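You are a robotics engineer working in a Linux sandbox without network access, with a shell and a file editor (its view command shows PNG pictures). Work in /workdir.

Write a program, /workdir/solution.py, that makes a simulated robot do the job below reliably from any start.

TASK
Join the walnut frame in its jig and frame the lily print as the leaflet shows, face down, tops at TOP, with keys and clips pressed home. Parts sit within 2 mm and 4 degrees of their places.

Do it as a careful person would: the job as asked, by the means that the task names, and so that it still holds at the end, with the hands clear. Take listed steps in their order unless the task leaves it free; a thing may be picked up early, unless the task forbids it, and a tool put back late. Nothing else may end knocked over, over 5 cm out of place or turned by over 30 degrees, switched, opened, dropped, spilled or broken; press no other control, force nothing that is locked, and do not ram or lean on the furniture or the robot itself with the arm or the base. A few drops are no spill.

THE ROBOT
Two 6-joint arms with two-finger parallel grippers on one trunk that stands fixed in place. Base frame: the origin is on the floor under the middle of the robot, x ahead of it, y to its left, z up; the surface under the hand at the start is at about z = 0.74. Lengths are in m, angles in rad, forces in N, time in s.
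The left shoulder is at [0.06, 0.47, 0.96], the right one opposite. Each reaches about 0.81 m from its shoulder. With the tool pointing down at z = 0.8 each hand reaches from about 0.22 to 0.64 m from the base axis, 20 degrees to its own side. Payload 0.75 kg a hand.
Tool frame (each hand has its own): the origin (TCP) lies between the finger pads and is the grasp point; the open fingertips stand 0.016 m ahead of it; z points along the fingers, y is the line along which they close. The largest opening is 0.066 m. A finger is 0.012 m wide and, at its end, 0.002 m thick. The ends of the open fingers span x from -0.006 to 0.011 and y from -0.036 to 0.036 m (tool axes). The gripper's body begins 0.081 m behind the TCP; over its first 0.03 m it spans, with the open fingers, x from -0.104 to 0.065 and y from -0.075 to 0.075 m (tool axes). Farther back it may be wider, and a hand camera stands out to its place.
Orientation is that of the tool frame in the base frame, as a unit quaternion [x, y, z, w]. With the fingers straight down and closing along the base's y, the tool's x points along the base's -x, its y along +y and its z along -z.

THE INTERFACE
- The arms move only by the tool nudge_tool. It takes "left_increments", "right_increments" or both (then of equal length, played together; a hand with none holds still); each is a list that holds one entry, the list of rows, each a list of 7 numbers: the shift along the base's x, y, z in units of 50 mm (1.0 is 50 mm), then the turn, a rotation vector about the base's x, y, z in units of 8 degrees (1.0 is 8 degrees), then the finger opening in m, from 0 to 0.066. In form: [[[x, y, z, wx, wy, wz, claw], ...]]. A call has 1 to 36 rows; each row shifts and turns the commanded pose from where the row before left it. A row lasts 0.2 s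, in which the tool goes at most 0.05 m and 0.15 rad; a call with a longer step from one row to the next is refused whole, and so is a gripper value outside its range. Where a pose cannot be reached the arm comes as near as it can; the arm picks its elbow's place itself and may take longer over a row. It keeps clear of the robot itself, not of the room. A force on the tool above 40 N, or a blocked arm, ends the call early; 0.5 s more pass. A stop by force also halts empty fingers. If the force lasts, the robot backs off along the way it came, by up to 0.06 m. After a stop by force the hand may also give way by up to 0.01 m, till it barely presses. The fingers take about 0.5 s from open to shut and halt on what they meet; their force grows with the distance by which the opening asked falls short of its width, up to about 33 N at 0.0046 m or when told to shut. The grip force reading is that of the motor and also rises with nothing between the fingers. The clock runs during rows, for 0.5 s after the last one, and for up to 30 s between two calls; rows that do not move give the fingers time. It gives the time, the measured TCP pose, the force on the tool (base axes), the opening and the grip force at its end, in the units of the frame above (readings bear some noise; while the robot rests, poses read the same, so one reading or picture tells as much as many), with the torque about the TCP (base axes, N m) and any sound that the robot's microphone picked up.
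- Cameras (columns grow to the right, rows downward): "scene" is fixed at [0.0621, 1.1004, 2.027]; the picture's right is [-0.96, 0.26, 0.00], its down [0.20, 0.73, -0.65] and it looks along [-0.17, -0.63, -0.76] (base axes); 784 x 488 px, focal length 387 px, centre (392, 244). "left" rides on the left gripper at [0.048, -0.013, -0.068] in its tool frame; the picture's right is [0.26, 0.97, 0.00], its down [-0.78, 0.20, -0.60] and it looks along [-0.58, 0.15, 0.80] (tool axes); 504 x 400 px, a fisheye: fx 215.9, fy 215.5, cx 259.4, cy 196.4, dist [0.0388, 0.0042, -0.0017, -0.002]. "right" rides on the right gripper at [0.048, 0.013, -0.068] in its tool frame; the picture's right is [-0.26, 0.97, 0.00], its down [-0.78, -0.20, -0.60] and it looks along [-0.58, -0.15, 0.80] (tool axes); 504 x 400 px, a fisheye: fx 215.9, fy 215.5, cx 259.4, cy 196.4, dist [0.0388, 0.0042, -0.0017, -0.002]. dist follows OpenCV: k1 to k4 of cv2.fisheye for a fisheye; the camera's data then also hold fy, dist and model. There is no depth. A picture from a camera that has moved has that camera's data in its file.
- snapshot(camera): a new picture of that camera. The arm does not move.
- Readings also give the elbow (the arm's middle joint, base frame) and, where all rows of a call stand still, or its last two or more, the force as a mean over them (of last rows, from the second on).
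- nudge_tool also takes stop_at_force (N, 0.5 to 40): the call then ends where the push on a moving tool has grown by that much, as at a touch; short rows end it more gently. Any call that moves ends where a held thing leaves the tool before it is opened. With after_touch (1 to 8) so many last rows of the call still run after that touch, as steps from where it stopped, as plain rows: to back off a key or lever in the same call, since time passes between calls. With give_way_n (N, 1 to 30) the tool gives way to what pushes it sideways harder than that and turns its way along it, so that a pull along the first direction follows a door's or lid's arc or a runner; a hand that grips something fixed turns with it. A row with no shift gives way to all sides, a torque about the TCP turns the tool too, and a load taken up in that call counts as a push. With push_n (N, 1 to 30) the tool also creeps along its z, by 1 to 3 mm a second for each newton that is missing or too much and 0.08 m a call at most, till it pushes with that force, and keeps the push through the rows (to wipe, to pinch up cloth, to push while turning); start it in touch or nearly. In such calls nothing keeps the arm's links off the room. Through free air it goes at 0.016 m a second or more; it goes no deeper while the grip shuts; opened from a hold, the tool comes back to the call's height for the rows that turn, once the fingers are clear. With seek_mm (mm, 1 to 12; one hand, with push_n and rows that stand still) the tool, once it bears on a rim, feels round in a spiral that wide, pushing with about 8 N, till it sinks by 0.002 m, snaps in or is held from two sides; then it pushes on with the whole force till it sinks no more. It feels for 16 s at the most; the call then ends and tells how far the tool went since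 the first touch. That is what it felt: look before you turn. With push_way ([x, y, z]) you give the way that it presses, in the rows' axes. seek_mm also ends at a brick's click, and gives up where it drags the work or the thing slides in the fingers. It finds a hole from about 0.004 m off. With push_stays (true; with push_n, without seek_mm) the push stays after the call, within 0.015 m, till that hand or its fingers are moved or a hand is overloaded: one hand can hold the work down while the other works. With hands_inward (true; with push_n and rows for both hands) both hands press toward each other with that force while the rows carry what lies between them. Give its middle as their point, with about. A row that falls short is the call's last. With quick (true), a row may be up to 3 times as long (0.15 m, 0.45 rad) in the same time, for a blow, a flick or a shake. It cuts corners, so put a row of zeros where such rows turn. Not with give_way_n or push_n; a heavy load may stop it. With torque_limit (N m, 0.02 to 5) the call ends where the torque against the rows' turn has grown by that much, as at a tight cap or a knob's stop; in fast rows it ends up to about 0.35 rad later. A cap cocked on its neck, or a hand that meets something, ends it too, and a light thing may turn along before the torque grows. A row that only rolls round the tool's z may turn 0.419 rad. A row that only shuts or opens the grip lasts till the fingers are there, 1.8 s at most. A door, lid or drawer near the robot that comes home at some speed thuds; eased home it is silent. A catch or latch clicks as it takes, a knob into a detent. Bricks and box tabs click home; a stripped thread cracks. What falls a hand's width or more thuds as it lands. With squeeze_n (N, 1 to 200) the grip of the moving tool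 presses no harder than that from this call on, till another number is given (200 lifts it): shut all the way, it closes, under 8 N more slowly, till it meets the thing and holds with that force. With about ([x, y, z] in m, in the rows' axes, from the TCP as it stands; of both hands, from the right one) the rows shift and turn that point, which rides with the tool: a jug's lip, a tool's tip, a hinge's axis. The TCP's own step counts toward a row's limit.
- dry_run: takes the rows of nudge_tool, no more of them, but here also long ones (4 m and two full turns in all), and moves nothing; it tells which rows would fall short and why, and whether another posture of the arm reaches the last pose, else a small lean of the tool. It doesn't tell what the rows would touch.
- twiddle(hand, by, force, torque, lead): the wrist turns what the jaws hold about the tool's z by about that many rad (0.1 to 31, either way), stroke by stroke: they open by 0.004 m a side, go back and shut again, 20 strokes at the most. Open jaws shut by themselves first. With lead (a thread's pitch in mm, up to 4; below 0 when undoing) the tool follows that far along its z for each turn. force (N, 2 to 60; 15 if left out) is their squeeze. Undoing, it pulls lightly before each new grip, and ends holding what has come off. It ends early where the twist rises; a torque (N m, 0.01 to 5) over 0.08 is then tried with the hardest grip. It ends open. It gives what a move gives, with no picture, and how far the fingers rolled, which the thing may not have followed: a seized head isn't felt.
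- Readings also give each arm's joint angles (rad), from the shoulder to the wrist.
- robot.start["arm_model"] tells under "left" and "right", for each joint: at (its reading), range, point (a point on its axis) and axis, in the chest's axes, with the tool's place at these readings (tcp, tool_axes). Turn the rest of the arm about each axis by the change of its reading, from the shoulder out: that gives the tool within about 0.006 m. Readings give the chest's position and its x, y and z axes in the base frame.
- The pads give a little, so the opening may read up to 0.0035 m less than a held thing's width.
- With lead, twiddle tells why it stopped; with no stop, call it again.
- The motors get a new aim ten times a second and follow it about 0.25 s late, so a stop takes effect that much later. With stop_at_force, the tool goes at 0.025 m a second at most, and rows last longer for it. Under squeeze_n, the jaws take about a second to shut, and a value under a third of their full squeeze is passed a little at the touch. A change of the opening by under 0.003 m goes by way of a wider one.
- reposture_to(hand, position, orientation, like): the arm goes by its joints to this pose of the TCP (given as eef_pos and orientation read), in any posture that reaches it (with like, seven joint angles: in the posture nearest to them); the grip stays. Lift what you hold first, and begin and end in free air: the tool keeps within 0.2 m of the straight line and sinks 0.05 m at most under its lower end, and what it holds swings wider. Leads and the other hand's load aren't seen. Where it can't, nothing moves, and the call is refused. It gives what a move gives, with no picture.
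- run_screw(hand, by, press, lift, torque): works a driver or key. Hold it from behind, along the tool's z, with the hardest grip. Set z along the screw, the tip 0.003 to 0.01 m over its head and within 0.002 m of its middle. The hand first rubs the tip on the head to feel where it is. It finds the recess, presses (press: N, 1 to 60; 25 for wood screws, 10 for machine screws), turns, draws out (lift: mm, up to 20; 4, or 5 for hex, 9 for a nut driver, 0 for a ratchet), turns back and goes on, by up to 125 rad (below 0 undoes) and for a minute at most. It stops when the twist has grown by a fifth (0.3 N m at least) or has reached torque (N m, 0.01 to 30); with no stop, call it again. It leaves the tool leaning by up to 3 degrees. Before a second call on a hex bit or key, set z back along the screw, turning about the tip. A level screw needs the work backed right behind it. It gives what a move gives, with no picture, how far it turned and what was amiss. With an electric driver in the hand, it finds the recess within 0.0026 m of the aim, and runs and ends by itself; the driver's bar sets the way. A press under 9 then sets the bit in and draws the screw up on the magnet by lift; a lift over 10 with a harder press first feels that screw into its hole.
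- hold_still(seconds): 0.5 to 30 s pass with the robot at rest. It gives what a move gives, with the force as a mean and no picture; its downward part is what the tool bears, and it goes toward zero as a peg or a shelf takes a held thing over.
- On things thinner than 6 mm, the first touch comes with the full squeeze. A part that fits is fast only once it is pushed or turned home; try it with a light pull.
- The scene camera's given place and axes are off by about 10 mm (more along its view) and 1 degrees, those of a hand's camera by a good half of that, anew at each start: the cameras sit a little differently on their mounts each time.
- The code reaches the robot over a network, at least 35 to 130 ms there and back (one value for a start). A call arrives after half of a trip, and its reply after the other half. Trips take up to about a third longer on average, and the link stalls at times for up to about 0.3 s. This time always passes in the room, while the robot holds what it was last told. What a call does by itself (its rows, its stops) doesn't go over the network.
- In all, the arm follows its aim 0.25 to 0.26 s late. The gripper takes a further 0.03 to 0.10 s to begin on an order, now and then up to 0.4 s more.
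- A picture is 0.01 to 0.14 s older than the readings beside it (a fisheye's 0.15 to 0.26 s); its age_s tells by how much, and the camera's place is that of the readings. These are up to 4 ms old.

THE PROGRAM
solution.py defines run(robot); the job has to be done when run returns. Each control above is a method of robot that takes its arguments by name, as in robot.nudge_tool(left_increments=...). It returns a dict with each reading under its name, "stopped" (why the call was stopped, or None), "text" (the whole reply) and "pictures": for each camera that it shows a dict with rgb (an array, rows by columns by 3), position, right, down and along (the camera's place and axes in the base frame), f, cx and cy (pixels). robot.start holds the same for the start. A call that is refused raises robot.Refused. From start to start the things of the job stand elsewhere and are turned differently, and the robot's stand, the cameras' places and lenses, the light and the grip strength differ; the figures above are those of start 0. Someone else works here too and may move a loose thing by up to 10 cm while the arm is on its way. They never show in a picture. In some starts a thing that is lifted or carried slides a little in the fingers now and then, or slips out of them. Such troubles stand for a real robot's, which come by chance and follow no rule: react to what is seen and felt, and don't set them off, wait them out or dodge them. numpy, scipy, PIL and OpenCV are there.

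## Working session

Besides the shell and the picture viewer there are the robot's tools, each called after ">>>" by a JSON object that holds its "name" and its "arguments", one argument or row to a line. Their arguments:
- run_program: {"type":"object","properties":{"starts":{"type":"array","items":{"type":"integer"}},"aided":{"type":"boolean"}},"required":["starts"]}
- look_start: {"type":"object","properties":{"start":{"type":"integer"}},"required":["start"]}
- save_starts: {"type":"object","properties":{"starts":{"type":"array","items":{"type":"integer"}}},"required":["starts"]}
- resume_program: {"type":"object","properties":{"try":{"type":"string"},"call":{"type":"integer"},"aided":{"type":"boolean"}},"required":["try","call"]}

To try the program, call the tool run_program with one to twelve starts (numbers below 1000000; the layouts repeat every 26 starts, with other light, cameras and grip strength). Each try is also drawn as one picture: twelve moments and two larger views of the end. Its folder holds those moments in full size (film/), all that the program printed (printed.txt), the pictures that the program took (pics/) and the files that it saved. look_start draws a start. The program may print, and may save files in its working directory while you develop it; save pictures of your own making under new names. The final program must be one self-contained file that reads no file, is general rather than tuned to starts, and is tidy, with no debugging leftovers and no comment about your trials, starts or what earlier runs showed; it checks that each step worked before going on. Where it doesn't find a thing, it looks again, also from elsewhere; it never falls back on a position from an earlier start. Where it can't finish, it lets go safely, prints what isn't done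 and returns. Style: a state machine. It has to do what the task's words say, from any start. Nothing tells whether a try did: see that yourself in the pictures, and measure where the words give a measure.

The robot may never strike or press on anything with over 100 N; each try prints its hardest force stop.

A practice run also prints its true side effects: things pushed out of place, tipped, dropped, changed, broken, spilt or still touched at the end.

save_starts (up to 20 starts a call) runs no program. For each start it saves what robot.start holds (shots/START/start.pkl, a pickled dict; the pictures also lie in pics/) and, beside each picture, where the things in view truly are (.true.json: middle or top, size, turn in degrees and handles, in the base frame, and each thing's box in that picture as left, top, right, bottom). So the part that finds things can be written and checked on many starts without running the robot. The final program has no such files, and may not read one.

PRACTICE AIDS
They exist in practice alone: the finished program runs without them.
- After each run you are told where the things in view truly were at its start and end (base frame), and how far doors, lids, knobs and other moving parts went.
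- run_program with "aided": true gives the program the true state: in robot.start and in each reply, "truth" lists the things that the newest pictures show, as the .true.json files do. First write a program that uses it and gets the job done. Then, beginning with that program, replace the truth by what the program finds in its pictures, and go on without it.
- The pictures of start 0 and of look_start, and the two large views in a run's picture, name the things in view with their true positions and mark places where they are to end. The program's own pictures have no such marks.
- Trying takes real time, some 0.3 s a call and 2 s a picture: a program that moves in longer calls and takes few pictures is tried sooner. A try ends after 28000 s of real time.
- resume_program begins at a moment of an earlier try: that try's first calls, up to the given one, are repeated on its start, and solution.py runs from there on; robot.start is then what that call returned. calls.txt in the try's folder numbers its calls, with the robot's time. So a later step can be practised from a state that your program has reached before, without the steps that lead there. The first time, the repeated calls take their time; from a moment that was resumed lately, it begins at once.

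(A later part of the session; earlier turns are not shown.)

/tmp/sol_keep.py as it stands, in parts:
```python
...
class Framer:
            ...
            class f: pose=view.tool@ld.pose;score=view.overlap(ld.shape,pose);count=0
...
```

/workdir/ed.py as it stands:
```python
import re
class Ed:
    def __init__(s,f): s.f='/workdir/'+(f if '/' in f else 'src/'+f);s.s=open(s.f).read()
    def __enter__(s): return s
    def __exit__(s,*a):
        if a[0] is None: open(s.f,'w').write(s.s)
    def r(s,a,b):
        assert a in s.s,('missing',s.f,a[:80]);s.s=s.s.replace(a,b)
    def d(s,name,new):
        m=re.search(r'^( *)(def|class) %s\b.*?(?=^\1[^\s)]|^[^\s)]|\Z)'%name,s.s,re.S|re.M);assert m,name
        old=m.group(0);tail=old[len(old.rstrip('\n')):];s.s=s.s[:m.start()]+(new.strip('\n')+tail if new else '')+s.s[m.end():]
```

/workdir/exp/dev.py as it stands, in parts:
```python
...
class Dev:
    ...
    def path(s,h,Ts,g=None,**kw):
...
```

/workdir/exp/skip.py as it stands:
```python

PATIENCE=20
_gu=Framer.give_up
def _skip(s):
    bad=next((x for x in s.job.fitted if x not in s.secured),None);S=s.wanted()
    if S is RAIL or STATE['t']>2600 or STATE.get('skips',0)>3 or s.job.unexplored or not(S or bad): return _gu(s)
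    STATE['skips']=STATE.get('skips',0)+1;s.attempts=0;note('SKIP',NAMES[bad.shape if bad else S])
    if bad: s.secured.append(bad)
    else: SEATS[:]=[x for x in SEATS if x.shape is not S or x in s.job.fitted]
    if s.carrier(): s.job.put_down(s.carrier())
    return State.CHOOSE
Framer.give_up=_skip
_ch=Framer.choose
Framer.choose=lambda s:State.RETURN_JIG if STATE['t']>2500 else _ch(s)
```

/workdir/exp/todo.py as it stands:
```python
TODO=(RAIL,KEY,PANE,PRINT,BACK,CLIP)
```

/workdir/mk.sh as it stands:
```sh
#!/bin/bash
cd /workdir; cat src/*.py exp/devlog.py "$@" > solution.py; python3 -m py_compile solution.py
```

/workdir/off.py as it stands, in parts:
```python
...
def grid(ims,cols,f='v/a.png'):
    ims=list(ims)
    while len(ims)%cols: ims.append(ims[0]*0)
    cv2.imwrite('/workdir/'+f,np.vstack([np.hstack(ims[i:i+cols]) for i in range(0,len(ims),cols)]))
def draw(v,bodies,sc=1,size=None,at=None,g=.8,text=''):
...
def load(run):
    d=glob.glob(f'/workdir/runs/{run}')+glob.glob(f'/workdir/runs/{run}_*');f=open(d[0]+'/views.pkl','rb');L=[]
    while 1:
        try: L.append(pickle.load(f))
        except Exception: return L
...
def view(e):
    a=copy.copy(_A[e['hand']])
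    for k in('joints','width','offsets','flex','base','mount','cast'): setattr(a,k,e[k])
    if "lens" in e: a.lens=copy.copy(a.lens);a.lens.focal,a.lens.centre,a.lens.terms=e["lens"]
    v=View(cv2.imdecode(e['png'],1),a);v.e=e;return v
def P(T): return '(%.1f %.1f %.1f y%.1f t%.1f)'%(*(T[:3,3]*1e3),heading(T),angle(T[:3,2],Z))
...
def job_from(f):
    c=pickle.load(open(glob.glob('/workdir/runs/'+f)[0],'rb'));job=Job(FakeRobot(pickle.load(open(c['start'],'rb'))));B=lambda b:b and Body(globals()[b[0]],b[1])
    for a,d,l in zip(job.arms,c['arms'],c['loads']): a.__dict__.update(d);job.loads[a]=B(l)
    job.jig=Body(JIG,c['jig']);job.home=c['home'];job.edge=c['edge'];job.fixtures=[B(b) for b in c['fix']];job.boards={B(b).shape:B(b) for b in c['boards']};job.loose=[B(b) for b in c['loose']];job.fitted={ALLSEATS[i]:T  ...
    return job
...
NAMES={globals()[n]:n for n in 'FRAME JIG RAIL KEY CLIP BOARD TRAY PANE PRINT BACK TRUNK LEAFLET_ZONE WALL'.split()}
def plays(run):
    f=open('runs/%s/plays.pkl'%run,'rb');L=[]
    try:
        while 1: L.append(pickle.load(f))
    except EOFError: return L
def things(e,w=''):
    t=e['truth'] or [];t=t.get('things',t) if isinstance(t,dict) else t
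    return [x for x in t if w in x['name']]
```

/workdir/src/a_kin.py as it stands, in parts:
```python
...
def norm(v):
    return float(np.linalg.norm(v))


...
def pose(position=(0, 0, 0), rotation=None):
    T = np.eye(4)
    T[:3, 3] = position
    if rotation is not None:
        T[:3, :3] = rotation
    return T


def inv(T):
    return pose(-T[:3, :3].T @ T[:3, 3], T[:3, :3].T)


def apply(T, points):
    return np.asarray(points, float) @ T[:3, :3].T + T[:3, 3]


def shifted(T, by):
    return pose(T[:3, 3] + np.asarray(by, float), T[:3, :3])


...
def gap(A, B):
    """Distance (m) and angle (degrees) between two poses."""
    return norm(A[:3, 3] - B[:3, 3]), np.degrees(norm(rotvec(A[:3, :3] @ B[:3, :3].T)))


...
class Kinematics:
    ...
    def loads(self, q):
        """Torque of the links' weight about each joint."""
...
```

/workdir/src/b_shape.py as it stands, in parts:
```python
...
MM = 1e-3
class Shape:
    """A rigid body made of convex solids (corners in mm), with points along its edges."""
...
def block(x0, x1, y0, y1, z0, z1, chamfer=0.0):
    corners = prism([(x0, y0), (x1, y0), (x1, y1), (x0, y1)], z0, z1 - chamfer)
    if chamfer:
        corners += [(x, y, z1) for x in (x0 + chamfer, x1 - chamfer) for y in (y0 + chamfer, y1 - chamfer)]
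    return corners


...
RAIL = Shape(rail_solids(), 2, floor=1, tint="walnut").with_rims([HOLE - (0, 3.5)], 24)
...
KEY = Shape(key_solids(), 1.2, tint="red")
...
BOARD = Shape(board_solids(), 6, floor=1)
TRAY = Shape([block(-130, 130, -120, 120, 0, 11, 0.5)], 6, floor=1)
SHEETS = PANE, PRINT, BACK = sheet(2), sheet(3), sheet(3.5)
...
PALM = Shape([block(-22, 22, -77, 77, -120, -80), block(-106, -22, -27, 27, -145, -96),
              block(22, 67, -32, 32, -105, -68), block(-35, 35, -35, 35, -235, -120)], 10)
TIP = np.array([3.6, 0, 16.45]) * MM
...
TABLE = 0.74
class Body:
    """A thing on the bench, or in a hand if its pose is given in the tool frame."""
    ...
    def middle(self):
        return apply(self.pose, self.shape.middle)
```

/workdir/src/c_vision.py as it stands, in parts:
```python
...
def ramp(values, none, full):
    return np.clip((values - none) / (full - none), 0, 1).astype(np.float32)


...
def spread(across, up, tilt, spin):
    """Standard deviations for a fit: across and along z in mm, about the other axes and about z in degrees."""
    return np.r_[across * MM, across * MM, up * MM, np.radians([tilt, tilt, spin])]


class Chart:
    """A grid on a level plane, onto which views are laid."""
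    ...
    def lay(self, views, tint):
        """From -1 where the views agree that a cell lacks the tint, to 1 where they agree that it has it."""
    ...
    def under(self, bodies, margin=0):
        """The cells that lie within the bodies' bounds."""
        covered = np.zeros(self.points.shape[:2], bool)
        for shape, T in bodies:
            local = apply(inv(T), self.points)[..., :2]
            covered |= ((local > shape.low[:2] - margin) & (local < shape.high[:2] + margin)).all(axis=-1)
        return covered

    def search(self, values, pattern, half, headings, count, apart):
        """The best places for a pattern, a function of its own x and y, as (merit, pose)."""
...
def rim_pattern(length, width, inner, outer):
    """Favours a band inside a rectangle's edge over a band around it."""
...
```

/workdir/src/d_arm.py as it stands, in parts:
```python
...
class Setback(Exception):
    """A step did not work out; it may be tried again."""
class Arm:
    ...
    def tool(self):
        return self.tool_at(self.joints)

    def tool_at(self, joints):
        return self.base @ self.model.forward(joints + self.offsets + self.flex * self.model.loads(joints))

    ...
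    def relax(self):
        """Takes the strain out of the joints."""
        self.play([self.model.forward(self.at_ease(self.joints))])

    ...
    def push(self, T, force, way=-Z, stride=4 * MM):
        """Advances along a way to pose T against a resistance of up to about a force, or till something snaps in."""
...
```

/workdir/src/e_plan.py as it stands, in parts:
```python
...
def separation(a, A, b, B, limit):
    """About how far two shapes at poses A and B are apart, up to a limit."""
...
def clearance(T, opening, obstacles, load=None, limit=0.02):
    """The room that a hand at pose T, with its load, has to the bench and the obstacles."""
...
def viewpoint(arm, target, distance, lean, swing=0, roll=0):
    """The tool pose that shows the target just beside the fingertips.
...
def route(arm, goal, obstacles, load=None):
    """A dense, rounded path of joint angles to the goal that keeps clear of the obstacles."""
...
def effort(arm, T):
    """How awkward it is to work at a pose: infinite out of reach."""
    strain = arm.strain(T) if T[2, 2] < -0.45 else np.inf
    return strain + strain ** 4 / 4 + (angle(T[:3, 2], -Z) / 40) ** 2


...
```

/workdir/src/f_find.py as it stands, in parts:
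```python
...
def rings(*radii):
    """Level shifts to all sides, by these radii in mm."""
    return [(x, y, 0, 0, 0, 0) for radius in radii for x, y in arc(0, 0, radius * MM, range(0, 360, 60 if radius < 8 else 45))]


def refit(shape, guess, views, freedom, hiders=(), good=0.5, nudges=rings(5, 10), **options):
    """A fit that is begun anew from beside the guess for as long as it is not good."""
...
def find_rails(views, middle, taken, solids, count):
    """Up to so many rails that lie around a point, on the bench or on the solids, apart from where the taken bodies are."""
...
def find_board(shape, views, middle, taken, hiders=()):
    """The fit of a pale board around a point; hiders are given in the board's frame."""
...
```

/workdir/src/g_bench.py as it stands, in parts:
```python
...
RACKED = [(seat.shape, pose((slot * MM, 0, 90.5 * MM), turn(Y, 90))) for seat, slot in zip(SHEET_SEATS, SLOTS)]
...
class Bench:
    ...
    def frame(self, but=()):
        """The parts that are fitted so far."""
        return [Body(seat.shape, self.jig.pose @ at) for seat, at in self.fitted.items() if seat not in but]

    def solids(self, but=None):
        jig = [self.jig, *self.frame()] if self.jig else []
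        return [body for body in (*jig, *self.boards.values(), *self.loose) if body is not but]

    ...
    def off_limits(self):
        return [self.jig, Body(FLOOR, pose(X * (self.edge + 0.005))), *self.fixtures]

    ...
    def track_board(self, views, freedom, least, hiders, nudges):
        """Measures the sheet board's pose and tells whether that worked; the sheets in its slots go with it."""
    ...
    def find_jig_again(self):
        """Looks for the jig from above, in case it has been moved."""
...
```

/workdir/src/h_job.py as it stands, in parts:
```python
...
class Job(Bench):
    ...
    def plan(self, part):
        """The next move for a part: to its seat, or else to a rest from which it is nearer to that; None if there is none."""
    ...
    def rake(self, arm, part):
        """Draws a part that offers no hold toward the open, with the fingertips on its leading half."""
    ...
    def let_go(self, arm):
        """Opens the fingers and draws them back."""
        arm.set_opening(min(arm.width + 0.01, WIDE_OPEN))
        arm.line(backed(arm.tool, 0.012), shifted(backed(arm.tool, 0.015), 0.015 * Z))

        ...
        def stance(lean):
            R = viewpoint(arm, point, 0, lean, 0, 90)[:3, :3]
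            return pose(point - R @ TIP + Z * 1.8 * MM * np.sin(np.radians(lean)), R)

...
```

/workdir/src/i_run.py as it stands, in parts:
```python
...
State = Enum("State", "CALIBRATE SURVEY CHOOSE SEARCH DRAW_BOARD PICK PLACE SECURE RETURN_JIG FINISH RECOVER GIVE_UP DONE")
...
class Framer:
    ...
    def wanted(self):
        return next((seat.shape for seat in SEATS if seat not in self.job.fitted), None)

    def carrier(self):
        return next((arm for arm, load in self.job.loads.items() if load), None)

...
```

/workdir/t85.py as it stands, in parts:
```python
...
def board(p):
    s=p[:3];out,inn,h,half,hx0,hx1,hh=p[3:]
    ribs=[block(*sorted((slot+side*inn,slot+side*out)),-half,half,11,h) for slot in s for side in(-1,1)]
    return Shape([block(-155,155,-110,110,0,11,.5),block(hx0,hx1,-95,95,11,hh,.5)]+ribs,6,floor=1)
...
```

```bash
cd /workdir && sed -n 56,62p exp/devlog.py | cut -c1-330; cat > t101.py <<'E'
from off import *
L=plays('037_start31');job=job_from('037_start31/ck_15.pkl');a=job.right
print(L[-1].keys())
for p in L[-33:]:
    q=[v for k,v in p.items() if np.shape(v)==(6,)][-1]
    print(np.round(a.tool_at(q)[:3,3]*1e3).tolist(),end=' ')
E
python3 t101.py
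```

```text
def _pl(s,aims,**k):
    q=s.joints;a0=s.aim
    try: _play(s,aims,**k)
    finally:
        if sys._getframe(1).f_code.co_name=='push': l=sys._getframe(1).f_locals;print('push',STATE['calls'],D(s.tool,l['T']),'%.1f'%l['strain'],s.force,file=RES,flush=True)
        if sys._getframe(2).f_code.co_name=='step': l=sys._getframe(3).f_locals;print('feel',STATE['calls'],D(s.tool,l['T']),np.round(np.array(l['offset'])*1e3,1),s.force,file=RES,flush=True)
        r=s.reply;pickle.dump(dict(hand=s.hand,q0=q,q=s.joints,aims=[s.model.inverse(T) for T in [a0]+aims],F=r[s.hand+'_contact_force'],M=r[s.hand+'_ft_torque'],who=[sys._getframe(i).f_code.co_name for i in(1,2)],k=k,c=STATE['calls'],tag=STATE.get('tag')),PL);PL.flush()
dict_keys(['hand', 'q0', 'q', 'aims', 'F', 'M', 'who', 'k', 'c', 'tag'])
[558.0, -72.0, 831.0] [294.0, -432.0, 1011.0] [386.0, -146.0, 950.0] [302.0, -57.0, 823.0] [301.0, -59.0, 762.0] [308.0, -58.0, 762.0] [311.0, -56.0, 761.0] [311.0, -55.0, 761.0] [311.0, -55.0, 762.0] [316.0, -55.0, 763.0] [322.0, -55.0, 764.0] [327.0, -54.0, 765.0] [334.0, -54.0, 766.0] [339.0, -53.0, 767.0] [345.0, -53.0, 768.0] [352.0, -53.0, 769.0] [359.0, -52.0, 769.0] [366.0, -52.0, 770.0] [385.0, -59.0, 770.0] [394.0, -57.0, 770.0] [400.0, -54.0, 770.0] [405.0, -53.0, 770.0] [412.0, -51.0, 770.0] [412.0, -51.0, 770.0] [412.0, -51.0, 770.0] [412.0, -51.0, 770.0] [412.0, -51.0, 770.0] [413.0, -51.0, 770.0] [413.0, -52.0, 770.0] [440.0, -75.0, 770.0] [432.0, -74.0, 841.0] [500.0, -136.0, 949.0] [299.0, -440.0, 1009.0] 
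```

```bash
cd /workdir && for d in runs/037_start{31,40,51,58} runs/036_start{26,27,29,39,48}; do tail -60 $d/res.txt | awk '/push_jig_back/{f=1} f&&/^push/{printf "%s ",$8}' ; echo; done
```

```text
0.0 0.1 2.2 5.2 8.0 9.3 10.2 11.1 11.5 12.5 13.5 13.7 14.2 14.7 10.6 10.2 10.8 12.0 12.2 13.4 14.5 15.6 16.8 17.8 18.7 
0.0 0.1 1.7 4.6 7.0 9.1 10.4 10.7 10.2 10.2 10.1 10.1 9.9 9.9 9.6 9.7 9.6 9.5 
0.0 0.0 2.0 4.6 6.9 9.3 10.6 10.8 10.3 10.1 9.9 9.9 9.9 9.8 9.8 
0.0 0.1 2.0 4.7 7.4 9.2 9.9 10.1 10.2 10.8 11.0 11.6 12.3 12.9 13.2 13.3 13.5 13.7 13.8 
0.0 0.1 1.9 4.9 7.4 8.5 9.8 10.6 7.7 8.4 9.5 9.2 9.5 9.8 9.7 
0.0 0.0 1.7 4.6 7.2 9.2 10.0 10.2 10.3 10.5 10.6 10.8 10.3 9.7 9.6 9.5 9.7 10.0 
0.0 0.0 1.9 5.1 7.6 9.9 11.5 11.4 10.3 
0.0 0.0 1.5 4.6 7.5 9.2 10.3 10.5 10.5 10.3 9.8 10.0 10.2 10.1 10.4 
0.0 0.2 1.7 4.3 6.9 8.2 9.0 10.3 11.6 12.0 12.5 12.8 13.1 13.3 13.6 9.6 9.0 9.8 10.8 11.7 12.6 13.5 
```

```bash
cd /workdir && cat > p20.py <<'E'
from ed import *
with Ed('f_find.py') as e:
    e.d('find_board','''def find_board(shape, views, middle, taken, hiders=()):
    """The fit of a pale board around a point; hiders are given in the board's frame."""
    chart = Chart([*middle[:2], TABLE + 0.011], 0.42, 0.007)
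    warmth, free = chart.lay(views, "warm"), ~chart.under(taken, 0.015)
    near = free & (np.abs(chart.points[..., :2] - middle[:2]) < 0.25).all(axis=-1)
    bench, pale = np.percentile(warmth[near & (chart.points[..., 0] < middle[0] - 0.03)], (30, 85))
    wood = ramp(warmth, bench + 0.25 * (pale - bench), bench + 0.6 * (pale - bench)) * free
    rim = rim_pattern(*(shape.high - shape.low)[:2], 0.03, 0.02)
    hidden = min((at[0, 3] - 0.06 for _, at in hiders), default=1)
    best = None
    for _, T in chart.search(wood - 0.5, lambda x, y: rim(x, y) * (x < hidden), 0.23, np.arange(-45, 45, 5), 6, 0.03):
        T = shifted(T, -0.011 * Z)
        fit = refit(shape, T, views, spread(20, 5, 2, 5), [(other, T @ at) for other, at in hiders], good=0.55)
        best = fit if best is None or fit.score > best.score else best
        if best.score > 0.6:
            break
    return best
''')
with Ed('c_vision.py') as e:
    e.r('''    "walnut":''','''    "warm": lambda red, yellow, light: ramp(red, -0.5, 0.1),
    "walnut":''')
E
PYTHONPATH=. python3 p20.py; cat > t102.py <<'E'
from off import *
for run in sys.argv[1:]:
    run=os.path.basename(run)
    if not os.path.exists(f'runs/{run}/ck_0.pkl'): continue
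    L=load(run);job=job_from(run+'/ck_0.pkl');log=open(f'runs/{run}/log.txt').readlines()
    x,y=job.home[:2,3];out=[run]
    for key,hand,S,dy,hid,name in (('FOUND KEY','left',BOARD,.3,RACKED[-2:],'sheet board'),('FOUND RAIL','right',TRAY,-.3,(),'moulding')):
        n=int([l for l in log if key in l][0].split()[2][1:])
        views=[view(e) for e in L[n-(4 if S is BOARD else 3):n+1] if e['hand']==hand]
        t=time.time();f=find_board(S,views,np.array([x,y+dy]),job.off_limits(),hid)
        tr=[t_ for e in L[:n+1] for t_ in things(e,name)][-1]
        d=(f.pose[:2,3]-np.array(tr['middle'][:2]))*1e3
        out.append('%s %.2f d=%3.0f,%3.0f %.1fs%s'%(NAMES[S],f.score,*d,time.time()-t,' <<<<' if norm(d)>22 else ''))
    print(*out,flush=True)
E
(OMP_NUM_THREADS=1 python3 t102.py runs/037_* runs/035_start{2,3}* > m1.txt 2>&1 &  OMP_NUM_THREADS=1 python3 t102.py runs/036_* runs/035_start{4,5}* > m2.txt 2>&1; wait); cat m1.txt m2.txt
```

```text
Traceback (most recent call last):
  File "/workdir/t102.py", line 12, in <module>
    d=(f.pose[:2,3]-np.array(tr['middle'][:2]))*1e3
                             ~~^^^^^^^^^^
KeyError: 'middle'
Traceback (most recent call last):
  File "/workdir/t102.py", line 12, in <module>
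    d=(f.pose[:2,3]-np.array(tr['middle'][:2]))*1e3
                             ~~^^^^^^^^^^
KeyError: 'middle'
```

```bash
cd /workdir && cat t83.py | head -12 | cut -c1-200
```

```text
from off import *
W=sys.argv[1]
for r in sys.argv[2:]:
    L=load(r);last=None;out=[]
    for i,e in enumerate(L):
        for x in things(e,W):
            v=np.r_[np.array(x['centre'])*1e3,x['yaw']]
            if last is None or np.abs(v-last).max()>1.5: out.append('v%d/%d:%.0f,%.0f,%.0f,%.0f'%(i,e['t'],*v));last=v
    print(r,' '.join(out))
```

```bash
cd /workdir && sed -i "s/tr\['middle'\]/tr['centre']/" t102.py; (OMP_NUM_THREADS=1 python3 t102.py runs/037_* runs/035_start{2,3}* > m1.txt 2>&1 &  OMP_NUM_THREADS=1 python3 t102.py runs/036_* runs/035_start{4,5}* > m2.txt 2>&1; wait); cat m1.txt m2.txt | sed 's/_start/ /;s/BOARD//;s/TRAY/|/'
```

```text
037 1014  0.69 d=  4, -1 0.1s | 0.69 d=  2, -3 0.1s
037 1015  0.76 d=  4,  6 0.1s | 0.75 d=  3,  5 0.1s
037 1020  0.78 d=  5,  8 0.1s | 0.91 d=  8,  7 0.1s
037 1026  0.78 d=  1, -3 0.1s | 0.88 d= -0, -4 0.1s
037 1034  0.76 d= -3,  4 0.1s | 0.83 d=  1,  3 0.1s
037 1038  0.73 d=  1, -1 0.1s | 0.81 d= -1, -2 0.1s
037 31  0.81 d=  5,  3 0.1s | 0.90 d=  1,  1 0.1s
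037 40  0.74 d= -1,  2 0.1s | 0.79 d= -3,  2 0.1s
037 43  0.76 d=  6,  4 0.1s | 0.80 d=  6,  2 0.1s
037 51  0.78 d= -2, -3 0.1s | 0.83 d= -3, -5 0.1s
037 58  0.76 d=  6,  7 0.1s | 0.91 d=  6,  6 0.1s
037 59  0.78 d= -3,  3 0.1s | 0.91 d=  3,  1 0.1s
035 27  0.43 d= 68,  7 6.6s <<<< | 0.74 d=  7,  5 0.1s
035 28  0.75 d=  6,  4 0.1s | 0.72 d=  2,  4 0.1s
035 32  0.77 d=  5,  8 0.1s | 0.91 d=  6,  6 0.1s
035 33  0.70 d= -3,  3 0.1s | 0.92 d=  4,  3 0.1s
035 37  0.70 d=  2,  0 0.1s | 0.94 d= -0, -3 0.1s
036 26  0.71 d=  2, -1 0.1s | 0.74 d=  2, -3 0.1s
036 27  0.73 d=  4,  6 0.1s | 0.74 d=  4,  5 0.1s
036 29  0.75 d=  1, -1 0.1s | 0.78 d= -1, -1 0.1s
036 31  0.81 d=  5,  3 0.1s | 0.91 d=  1,  1 0.1s
036 38  0.72 d=  1, -3 0.1s | 0.88 d= -1, -4 0.1s
036 39  0.75 d=  0, -3 0.1s | 0.75 d= -4, -4 0.1s
036 40  0.74 d= -1,  1 0.1s | 0.78 d= -3,  0 0.1s
036 43  0.76 d=  6,  5 0.1s | 0.78 d=  7,  3 0.1s
036 48  0.73 d= -3, -3 0.1s | 0.85 d=-10, -5 0.1s
036 51  0.78 d= -2, -2 0.1s | 0.84 d= -1, -5 0.1s
036 58  0.76 d=  6,  7 0.1s | 0.91 d=  7,  6 0.1s
036 59  0.78 d= -3,  3 0.1s | 0.92 d=  2,  2 0.1s
035 42  0.73 d= -4, -9 0.1s | 0.79 d=-12,-11 0.1s
035 44  0.76 d=  1,  1 0.1s | 0.85 d=  2, -1 0.1s
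035 45  0.76 d= -1, -1 0.1s | 0.77 d= -2, -4 0.1s
035 46  0.70 d= -3,  4 0.1s | 0.83 d=  1,  3 0.1s
035 47  0.77 d= -1, -0 0.1s | 0.81 d= -3,  0 0.1s
035 49  0.81 d=  0, -2 0.1s | 0.57 d= -4, -1 2.3s
035 50  0.76 d= -1, -1 0.1s | 0.81 d= -3, -3 0.1s
```

```bash
cd /workdir && head -5 runs/035_start27/log.txt | cut -c1-150; cat > t100.py <<'E'
from off import *
run=sys.argv[1];L=load(run);job=job_from(run+'/ck_0.pkl')
n=int([l for l in open(f'runs/{run}/log.txt') if 'FOUND KEY' in l][0].split()[2][1:])
views=[view(e) for e in L[n-4:n+1] if e['hand']=='left']
x,y=job.home[:2,3];middle=np.array([x,y+.3]);shape=BOARD
S=Chart.search
def se(s,v,*a):
    r=S(s,v,*a);print([(round(m,2),P(T)) for m,T in r]);global W;W=v;return r
Chart.search=se
f=find_board(BOARD,views,middle,job.off_limits(),RACKED[-2:]);print(P(job.boards[BOARD].pose),job.edge,P(job.home))
w=cv2.resize(((W[::-1,::-1]+.5)*255).astype(np.uint8),(252,200),interpolation=cv2.INTER_NEAREST)
grid([draw(v,[(BOARD,f.pose)],.5) for v in views[:3]]+[np.dstack([w]*3)],4)
E
python3 t100.py 035_start27
```

```text
  88 c47 v21 FOUND RAIL [[489, -486, 761], [641, -498, 754], [546, -330, 760], [475, -269, 758]]
 114 c58 v26 FOUND KEY [[429, 260, 759], [427, 373, 748], [459, 132, 746]]
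 114 c58 v26 FOUND CLIP [[504, 124, 747], [483, 229, 760], [482, 279, 760], [490, 374, 751]]
 116 c59 v26 CHECKPOINT 0 59
 125 c64 v28   f45 study RAIL 0.8 785 [-0.5 0.3 0.2|-0.1 -0.8 -0.3]
[(0.24, '(583.8 253.8 751.0 y-20.0 t0.0)'), (0.22, '(681.8 253.8 751.0 y0.0 t0.0)'), (0.21, '(625.8 638.8 751.0 y0.0 t0.0)'), (0.2, '(576.8 218.8 751.0 y0.0 t0.0)'), (0.2, '(618.8 253.8 751.0 y0.0 t0.0)'), (0.19, '(583.8 316.8 751.0 y40.0 t0.0)')]
(549.3 255.6 739.1 y0.6 t0.2) 0.40275748998779004 (555.8 -60.2 740.0 y0.5 t0.0)
```

```bash
cd /workdir && cat > p21.py <<'E'
from ed import *
with Ed('g_bench.py') as e:
    e.r('''        if self.loads[arm] and arm.width < 0.3 * MM:''','''        if self.loads[arm] and arm.width < EMPTY:''')
    e.r('''        if board.score < 0.4:
''','''        if board.score < 0.5:
''')
    e.r('''        if not self.track_board(views, spread(10, 1, 0.1, 3), 0.3, [], rings(5, 10)):''',
        '''        if not self.track_board(views, spread(10, 1, 0.1, 3), 0.35 if self.sidestep.any() else 0.52, [], rings(5, 10)):''')
    e.r('''hiders + [body for body in sheets if body.shape is not PANE], nudges=nudges)''','''hiders + [body for body in sheets if body.shape is not PANE], 0.55, nudges)''')
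    e.r('''            found = find_rails(views, middle, self.off_limits()[1:] + known, self.solids(), max(4 - len(known), 1))''',
        '''            taken = self.off_limits()[1:] + known + [Body(SHEET_SIDE, self.home)]
            found = find_rails(views, middle, taken, self.solids(), max(4 - len(known), 1))''')
    e.r('''FLOOR = Shape''','''SHEET_SIDE = Shape([block(-50, 600, 200, 1200, 0, 185)], 900)
FLOOR = Shape''')
    e.r('''        self.jig = self.home = self.edge = None
''','''        self.jig = self.home = self.edge = None
        self.jig_in_doubt = False
''')
    e.r('''        if fit.score < least:
            raise Setback("the jig is not where it was")''','''        self.jig_in_doubt = fit.score < least
        if self.jig_in_doubt:
            raise Setback("the jig is not where it was")''')
    e.r('''    def find_jig_again(self):''','''    def find_jig_again(self, arm):''')
    e.r('''        views = self.views(self.right, self.jig.middle, [(0.3, 25, 0, 35)])''','''        views = self.views(arm, self.jig.middle, [(0.3, 25, 0, 35)])''')
    e.r('''                  for down in (0, 0.008) for degrees in (4, -4, 0, 8, -8, 13, -13)]
''','''                  for down in (0, 0.008) for degrees in (4, -4, 0, 8, -8, 13, -13)]
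        slides += [np.r_[aside * guess[:3, 1], 0, 0, 0] for aside in (0.012, -0.012, 0.024, -0.024)]
''')
with Ed('e_plan.py') as e:
    e.r('''    leaning = abs(part.pose[2, :3] @ grasp.tool[:3, 1]) > 0.14
    return (0, 8, -8, 14, -14) if part.shape is RAIL and leaning else (0,)''','''    return (0, 8, -8, 14, -14) if part.shape is RAIL else (0,)''')
with Ed('h_job.py') as e:
    e.r('''* MM, 0.3 * MM) < arm.width''','''* MM, EMPTY) < arm.width''')
    e.r('''        self.snapped[target.seat] = arm.snaps > snaps
        arm.relax()
        self.let_go(arm)
''','''        arm.relax()
        self.let_go(arm)
        self.snapped[target.seat] = arm.snaps > snaps
''')
    e.r('''        self.snapped, self.board_drawn, self.dead_ends = {}, False, 0''','''        self.snapped, self.pressings = {}, Counter()
        self.board_drawn, self.dead_ends = False, 0''')
    e.r('''        """Presses on a key or clip in its hole till it snaps in; tells whether it has, or else lies as low as it should."""
        snaps = arm.snaps
''','''        """Presses on a key or clip in its hole; tells whether it snaps in, or else lies low and goes no deeper."""
        snaps = arm.snaps
        self.pressings[seat] += 1
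''')
    e.r('''(4 if self.snapped[seat] else 1) * MM''','''(4 if self.snapped[seat] else min(self.pressings[seat], 3)) * MM''')
    e.r('''        def stance(lean):
            R = viewpoint(arm, point, 0, lean, 0, 90)[:3, :3]
            return pose(point - R @ TIP + Z * 1.8 * MM * np.sin(np.radians(lean)), R)

        T = min(map(stance, range(0, 50, 5)), key=lambda T: effort(arm, shifted(T, 0.02 * Z)))
        above = shifted(T, 0.016 * Z)
        if arm.opening or gap(arm.tool, above)[0] > 0.2:''','''        def stance(lean, swing, roll):
            R = viewpoint(arm, point, 0, lean, swing, roll)[:3, :3]
            T = pose(point - R @ TIP + Z * 1.8 * MM * np.sin(np.radians(lean)), R)
            return effort(arm, shifted(T, 0.02 * Z)) + (abs(swing) + abs(roll - 90)) / 10, T

        stances = sorted(starmap(stance, product(range(0, 50, 5), (0, 45, -45, 90, -90), (90, 0))), key=lambda pair: pair[0])
        T = next((T for cost, T in stances if cost < np.inf
                  and all(separation(PALM, T, *body, 0.01) > 8 * MM for body in self.things())), None)
        if T is None:
            raise Setback("the %s hand has no room to press on a part" % arm.hand)
        above = shifted(T, 0.016 * Z)
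        if arm.opening or gap(arm.tool, above)[0] > 0.2 or gap(arm.tool, above)[1] > 50:''')
    e.r('''        arm.push(shifted(touching, X * (self.home - jig)[0, 3]), 20, X, stride=8 * MM)''',
        '''        arm.push(shifted(touching, ((self.home - jig)[0, 3] - 7 * MM, 0, -3 * MM)), 18, X, stride=8 * MM)''')
with Ed('i_run.py') as e:
    e.r('''        self.part = next((body for body in self.job.loose if body.shape is self.wanted()), None)
''','''        # One that lies on the jig goes first, as it may be in the others' way.
        self.part = min((body for body in self.job.loose if body.shape is self.wanted()), default=None,
                        key=lambda body: np.abs(apply(inv(self.job.jig.pose), body.middle)).max() > 0.1 + body.shape.radius)
''')
    e.r('''        job.find_jig_again()
        if job.home[0, 3] - job.jig.pose[0, 3] > 0.012 + 0.005 * self.pushes:''','''        job.find_jig_again(job.right)
        if job.home[0, 3] - job.jig.pose[0, 3] > 0.018 + 0.003 * self.pushes:''')
    e.r('''        if self.carrier():
            return State.PLACE
        if "jig" in str(self.reason) and not job.unexplored:
            job.find_jig_again()
        return State.CHOOSE''','''        if job.jig_in_doubt and not job.unexplored:
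            with suppress(Setback):
                job.find_jig_again(job.left if job.loads[job.left] and self.part.shape not in SHEETS else job.right)
        return State.PLACE if self.carrier() else State.CHOOSE''')
E
PYTHONPATH=. python3 p21.py; grep -n "^WIDE_OPEN" src/*.py; grep -n "find_jig_again" exp/*.py mock.py src/*.py | cut -c1-120
```

```text
src/b_shape.py:208:WIDE_OPEN = 0.066
src/g_bench.py:296:    def find_jig_again(self, arm):
src/i_run.py:125:        job.find_jig_again(job.right)
src/i_run.py:152:                job.find_jig_again(job.left if job.loads[job.left] and self.part.shape not in SHEETS el
```

```bash
cd /workdir && cat > p22.py <<'E'
from ed import *
with Ed('b_shape.py') as e:
    e.r('''WIDE_OPEN = 0.066
''','''WIDE_OPEN = 0.066
EMPTY = 0.7 * MM    # shut fingers read less than this with nothing between them
''')
with Ed('i_run.py') as e:
    e.r('''        self.part = min((body for body in self.job.loose if body.shape is self.wanted()), default=None,
                        key=lambda body: np.abs(apply(inv(self.job.jig.pose), body.middle)).max() > 0.1 + body.shape.radius)
''','''        self.part = max((body for body in self.job.loose if body.shape is self.wanted()), key=self.job.on_jig, default=None)
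''')
with Ed('g_bench.py') as e:
    e.r('''    def askew(self, part, seat):''','''    def on_jig(self, part):
        return (np.abs(apply(inv(self.jig.pose) @ part.pose, part.shape.skin)[:, :2]) < 0.115).all(axis=1).any()

    def askew(self, part, seat):''')
E
PYTHONPATH=. python3 p22.py; cat > t103.py <<'E'
from off import *
job=job_from('037_start59/ck_n1.pkl');part=[b for b in job.loose if b.shape is RAIL][0];p0=part.pose
for dy in (0.02,0.01,0,-.01,-.02):
    part.pose=shifted(p0,dy*Y);t=time.time();m=job.plan(part)
    print(dy,P(part.pose),m and (m.arm.hand,round(m.cost,1),m.opening,m.target.seat is not None,round(gap(m.approach,m.grasp.tool)[1])),round(time.time()-t,1))
    a=job.right
    def go(arm,T): print('  go',P(T),T[:3,2].round(2),round(clearance(T,0,job.things())*1e3),route(arm,T,job.things()) is not None);raise Setback('x')
    job.go=go;a.opening=.066
    try: job.rake(a,part)
    except Setback as e: print('  ',e)
E
python3 t103.py
```

```text
0.02 (521.8 -586.8 737.3 y10.2 t2.4) ('right', np.float64(0.8), np.float64(0.05), True, 0) 0.6
  go (561.8 -587.8 808.5 y32.0 t175.0) [ 0.05 -0.07 -1.  ] 3 True
   x
0.01 (521.8 -596.8 737.3 y10.2 t2.4) ('right', np.float64(3.3), np.float64(0.038000000000000006), True, 8) 0.8
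  go (546.0 -587.0 804.3 y31.6 t175.0) [ 0.05 -0.07 -1.  ] 4 True
   x
0 (521.8 -606.8 737.3 y10.2 t2.4) ('right', np.float64(5.1), np.float64(0.04), True, 8) 0.8
  go (545.3 -595.7 804.3 y30.5 t170.0) [ 0.09 -0.15 -0.98] 3 True
   x
-0.01 (521.8 -616.8 737.3 y10.2 t2.4) ('right', np.float64(8.3), np.float64(0.043), False, 14) 6.4
  go (543.9 -603.2 803.9 y29.5 t160.0) [ 0.17 -0.3  -0.94] 10 True
   x
-0.02 (521.8 -626.8 737.3 y10.2 t2.4) None 1.3
  go (473.5 -634.0 805.9 y22.7 t140.0) [ 0.25 -0.59 -0.77] 13 True
   x
```

```bash
cd /workdir && (OMP_NUM_THREADS=1 TMO=200 python3 mock.py 6 17 > m1.txt 2>&1 & OMP_NUM_THREADS=1 TMO=200 python3 mock.py 8 10 > m2.txt 2>&1; wait); tail -n 4 m1.txt m2.txt | cut -c1-250; ./mk.sh exp/e12.py exp/skip.py exp/todo.py
```

```text
==> m1.txt <==
6 done 15 1254s cpu 47 r.r3r.r3r3r5r0k0k.k.k1k.k2k.k6p2p2b3c1c2c.c1c.c4 
17 done 15 1215s cpu 48 r1r.r2r2r4r0k0k.k1k.k2k.k4p2p3b4c1c3c.c.c0c.c3 

==> m2.txt <==
8 done 15 1217s cpu 40 r2r.r3r3r4r0k.k.k1k0k.k2k.k4p2p3b4c2c3c.c1c.c3 
10 done 15 1203s cpu 44 r0r4r3r1k1k.k.k.k1k.k1k.k3p2p2b3c1c2c.c7c.c2 
```

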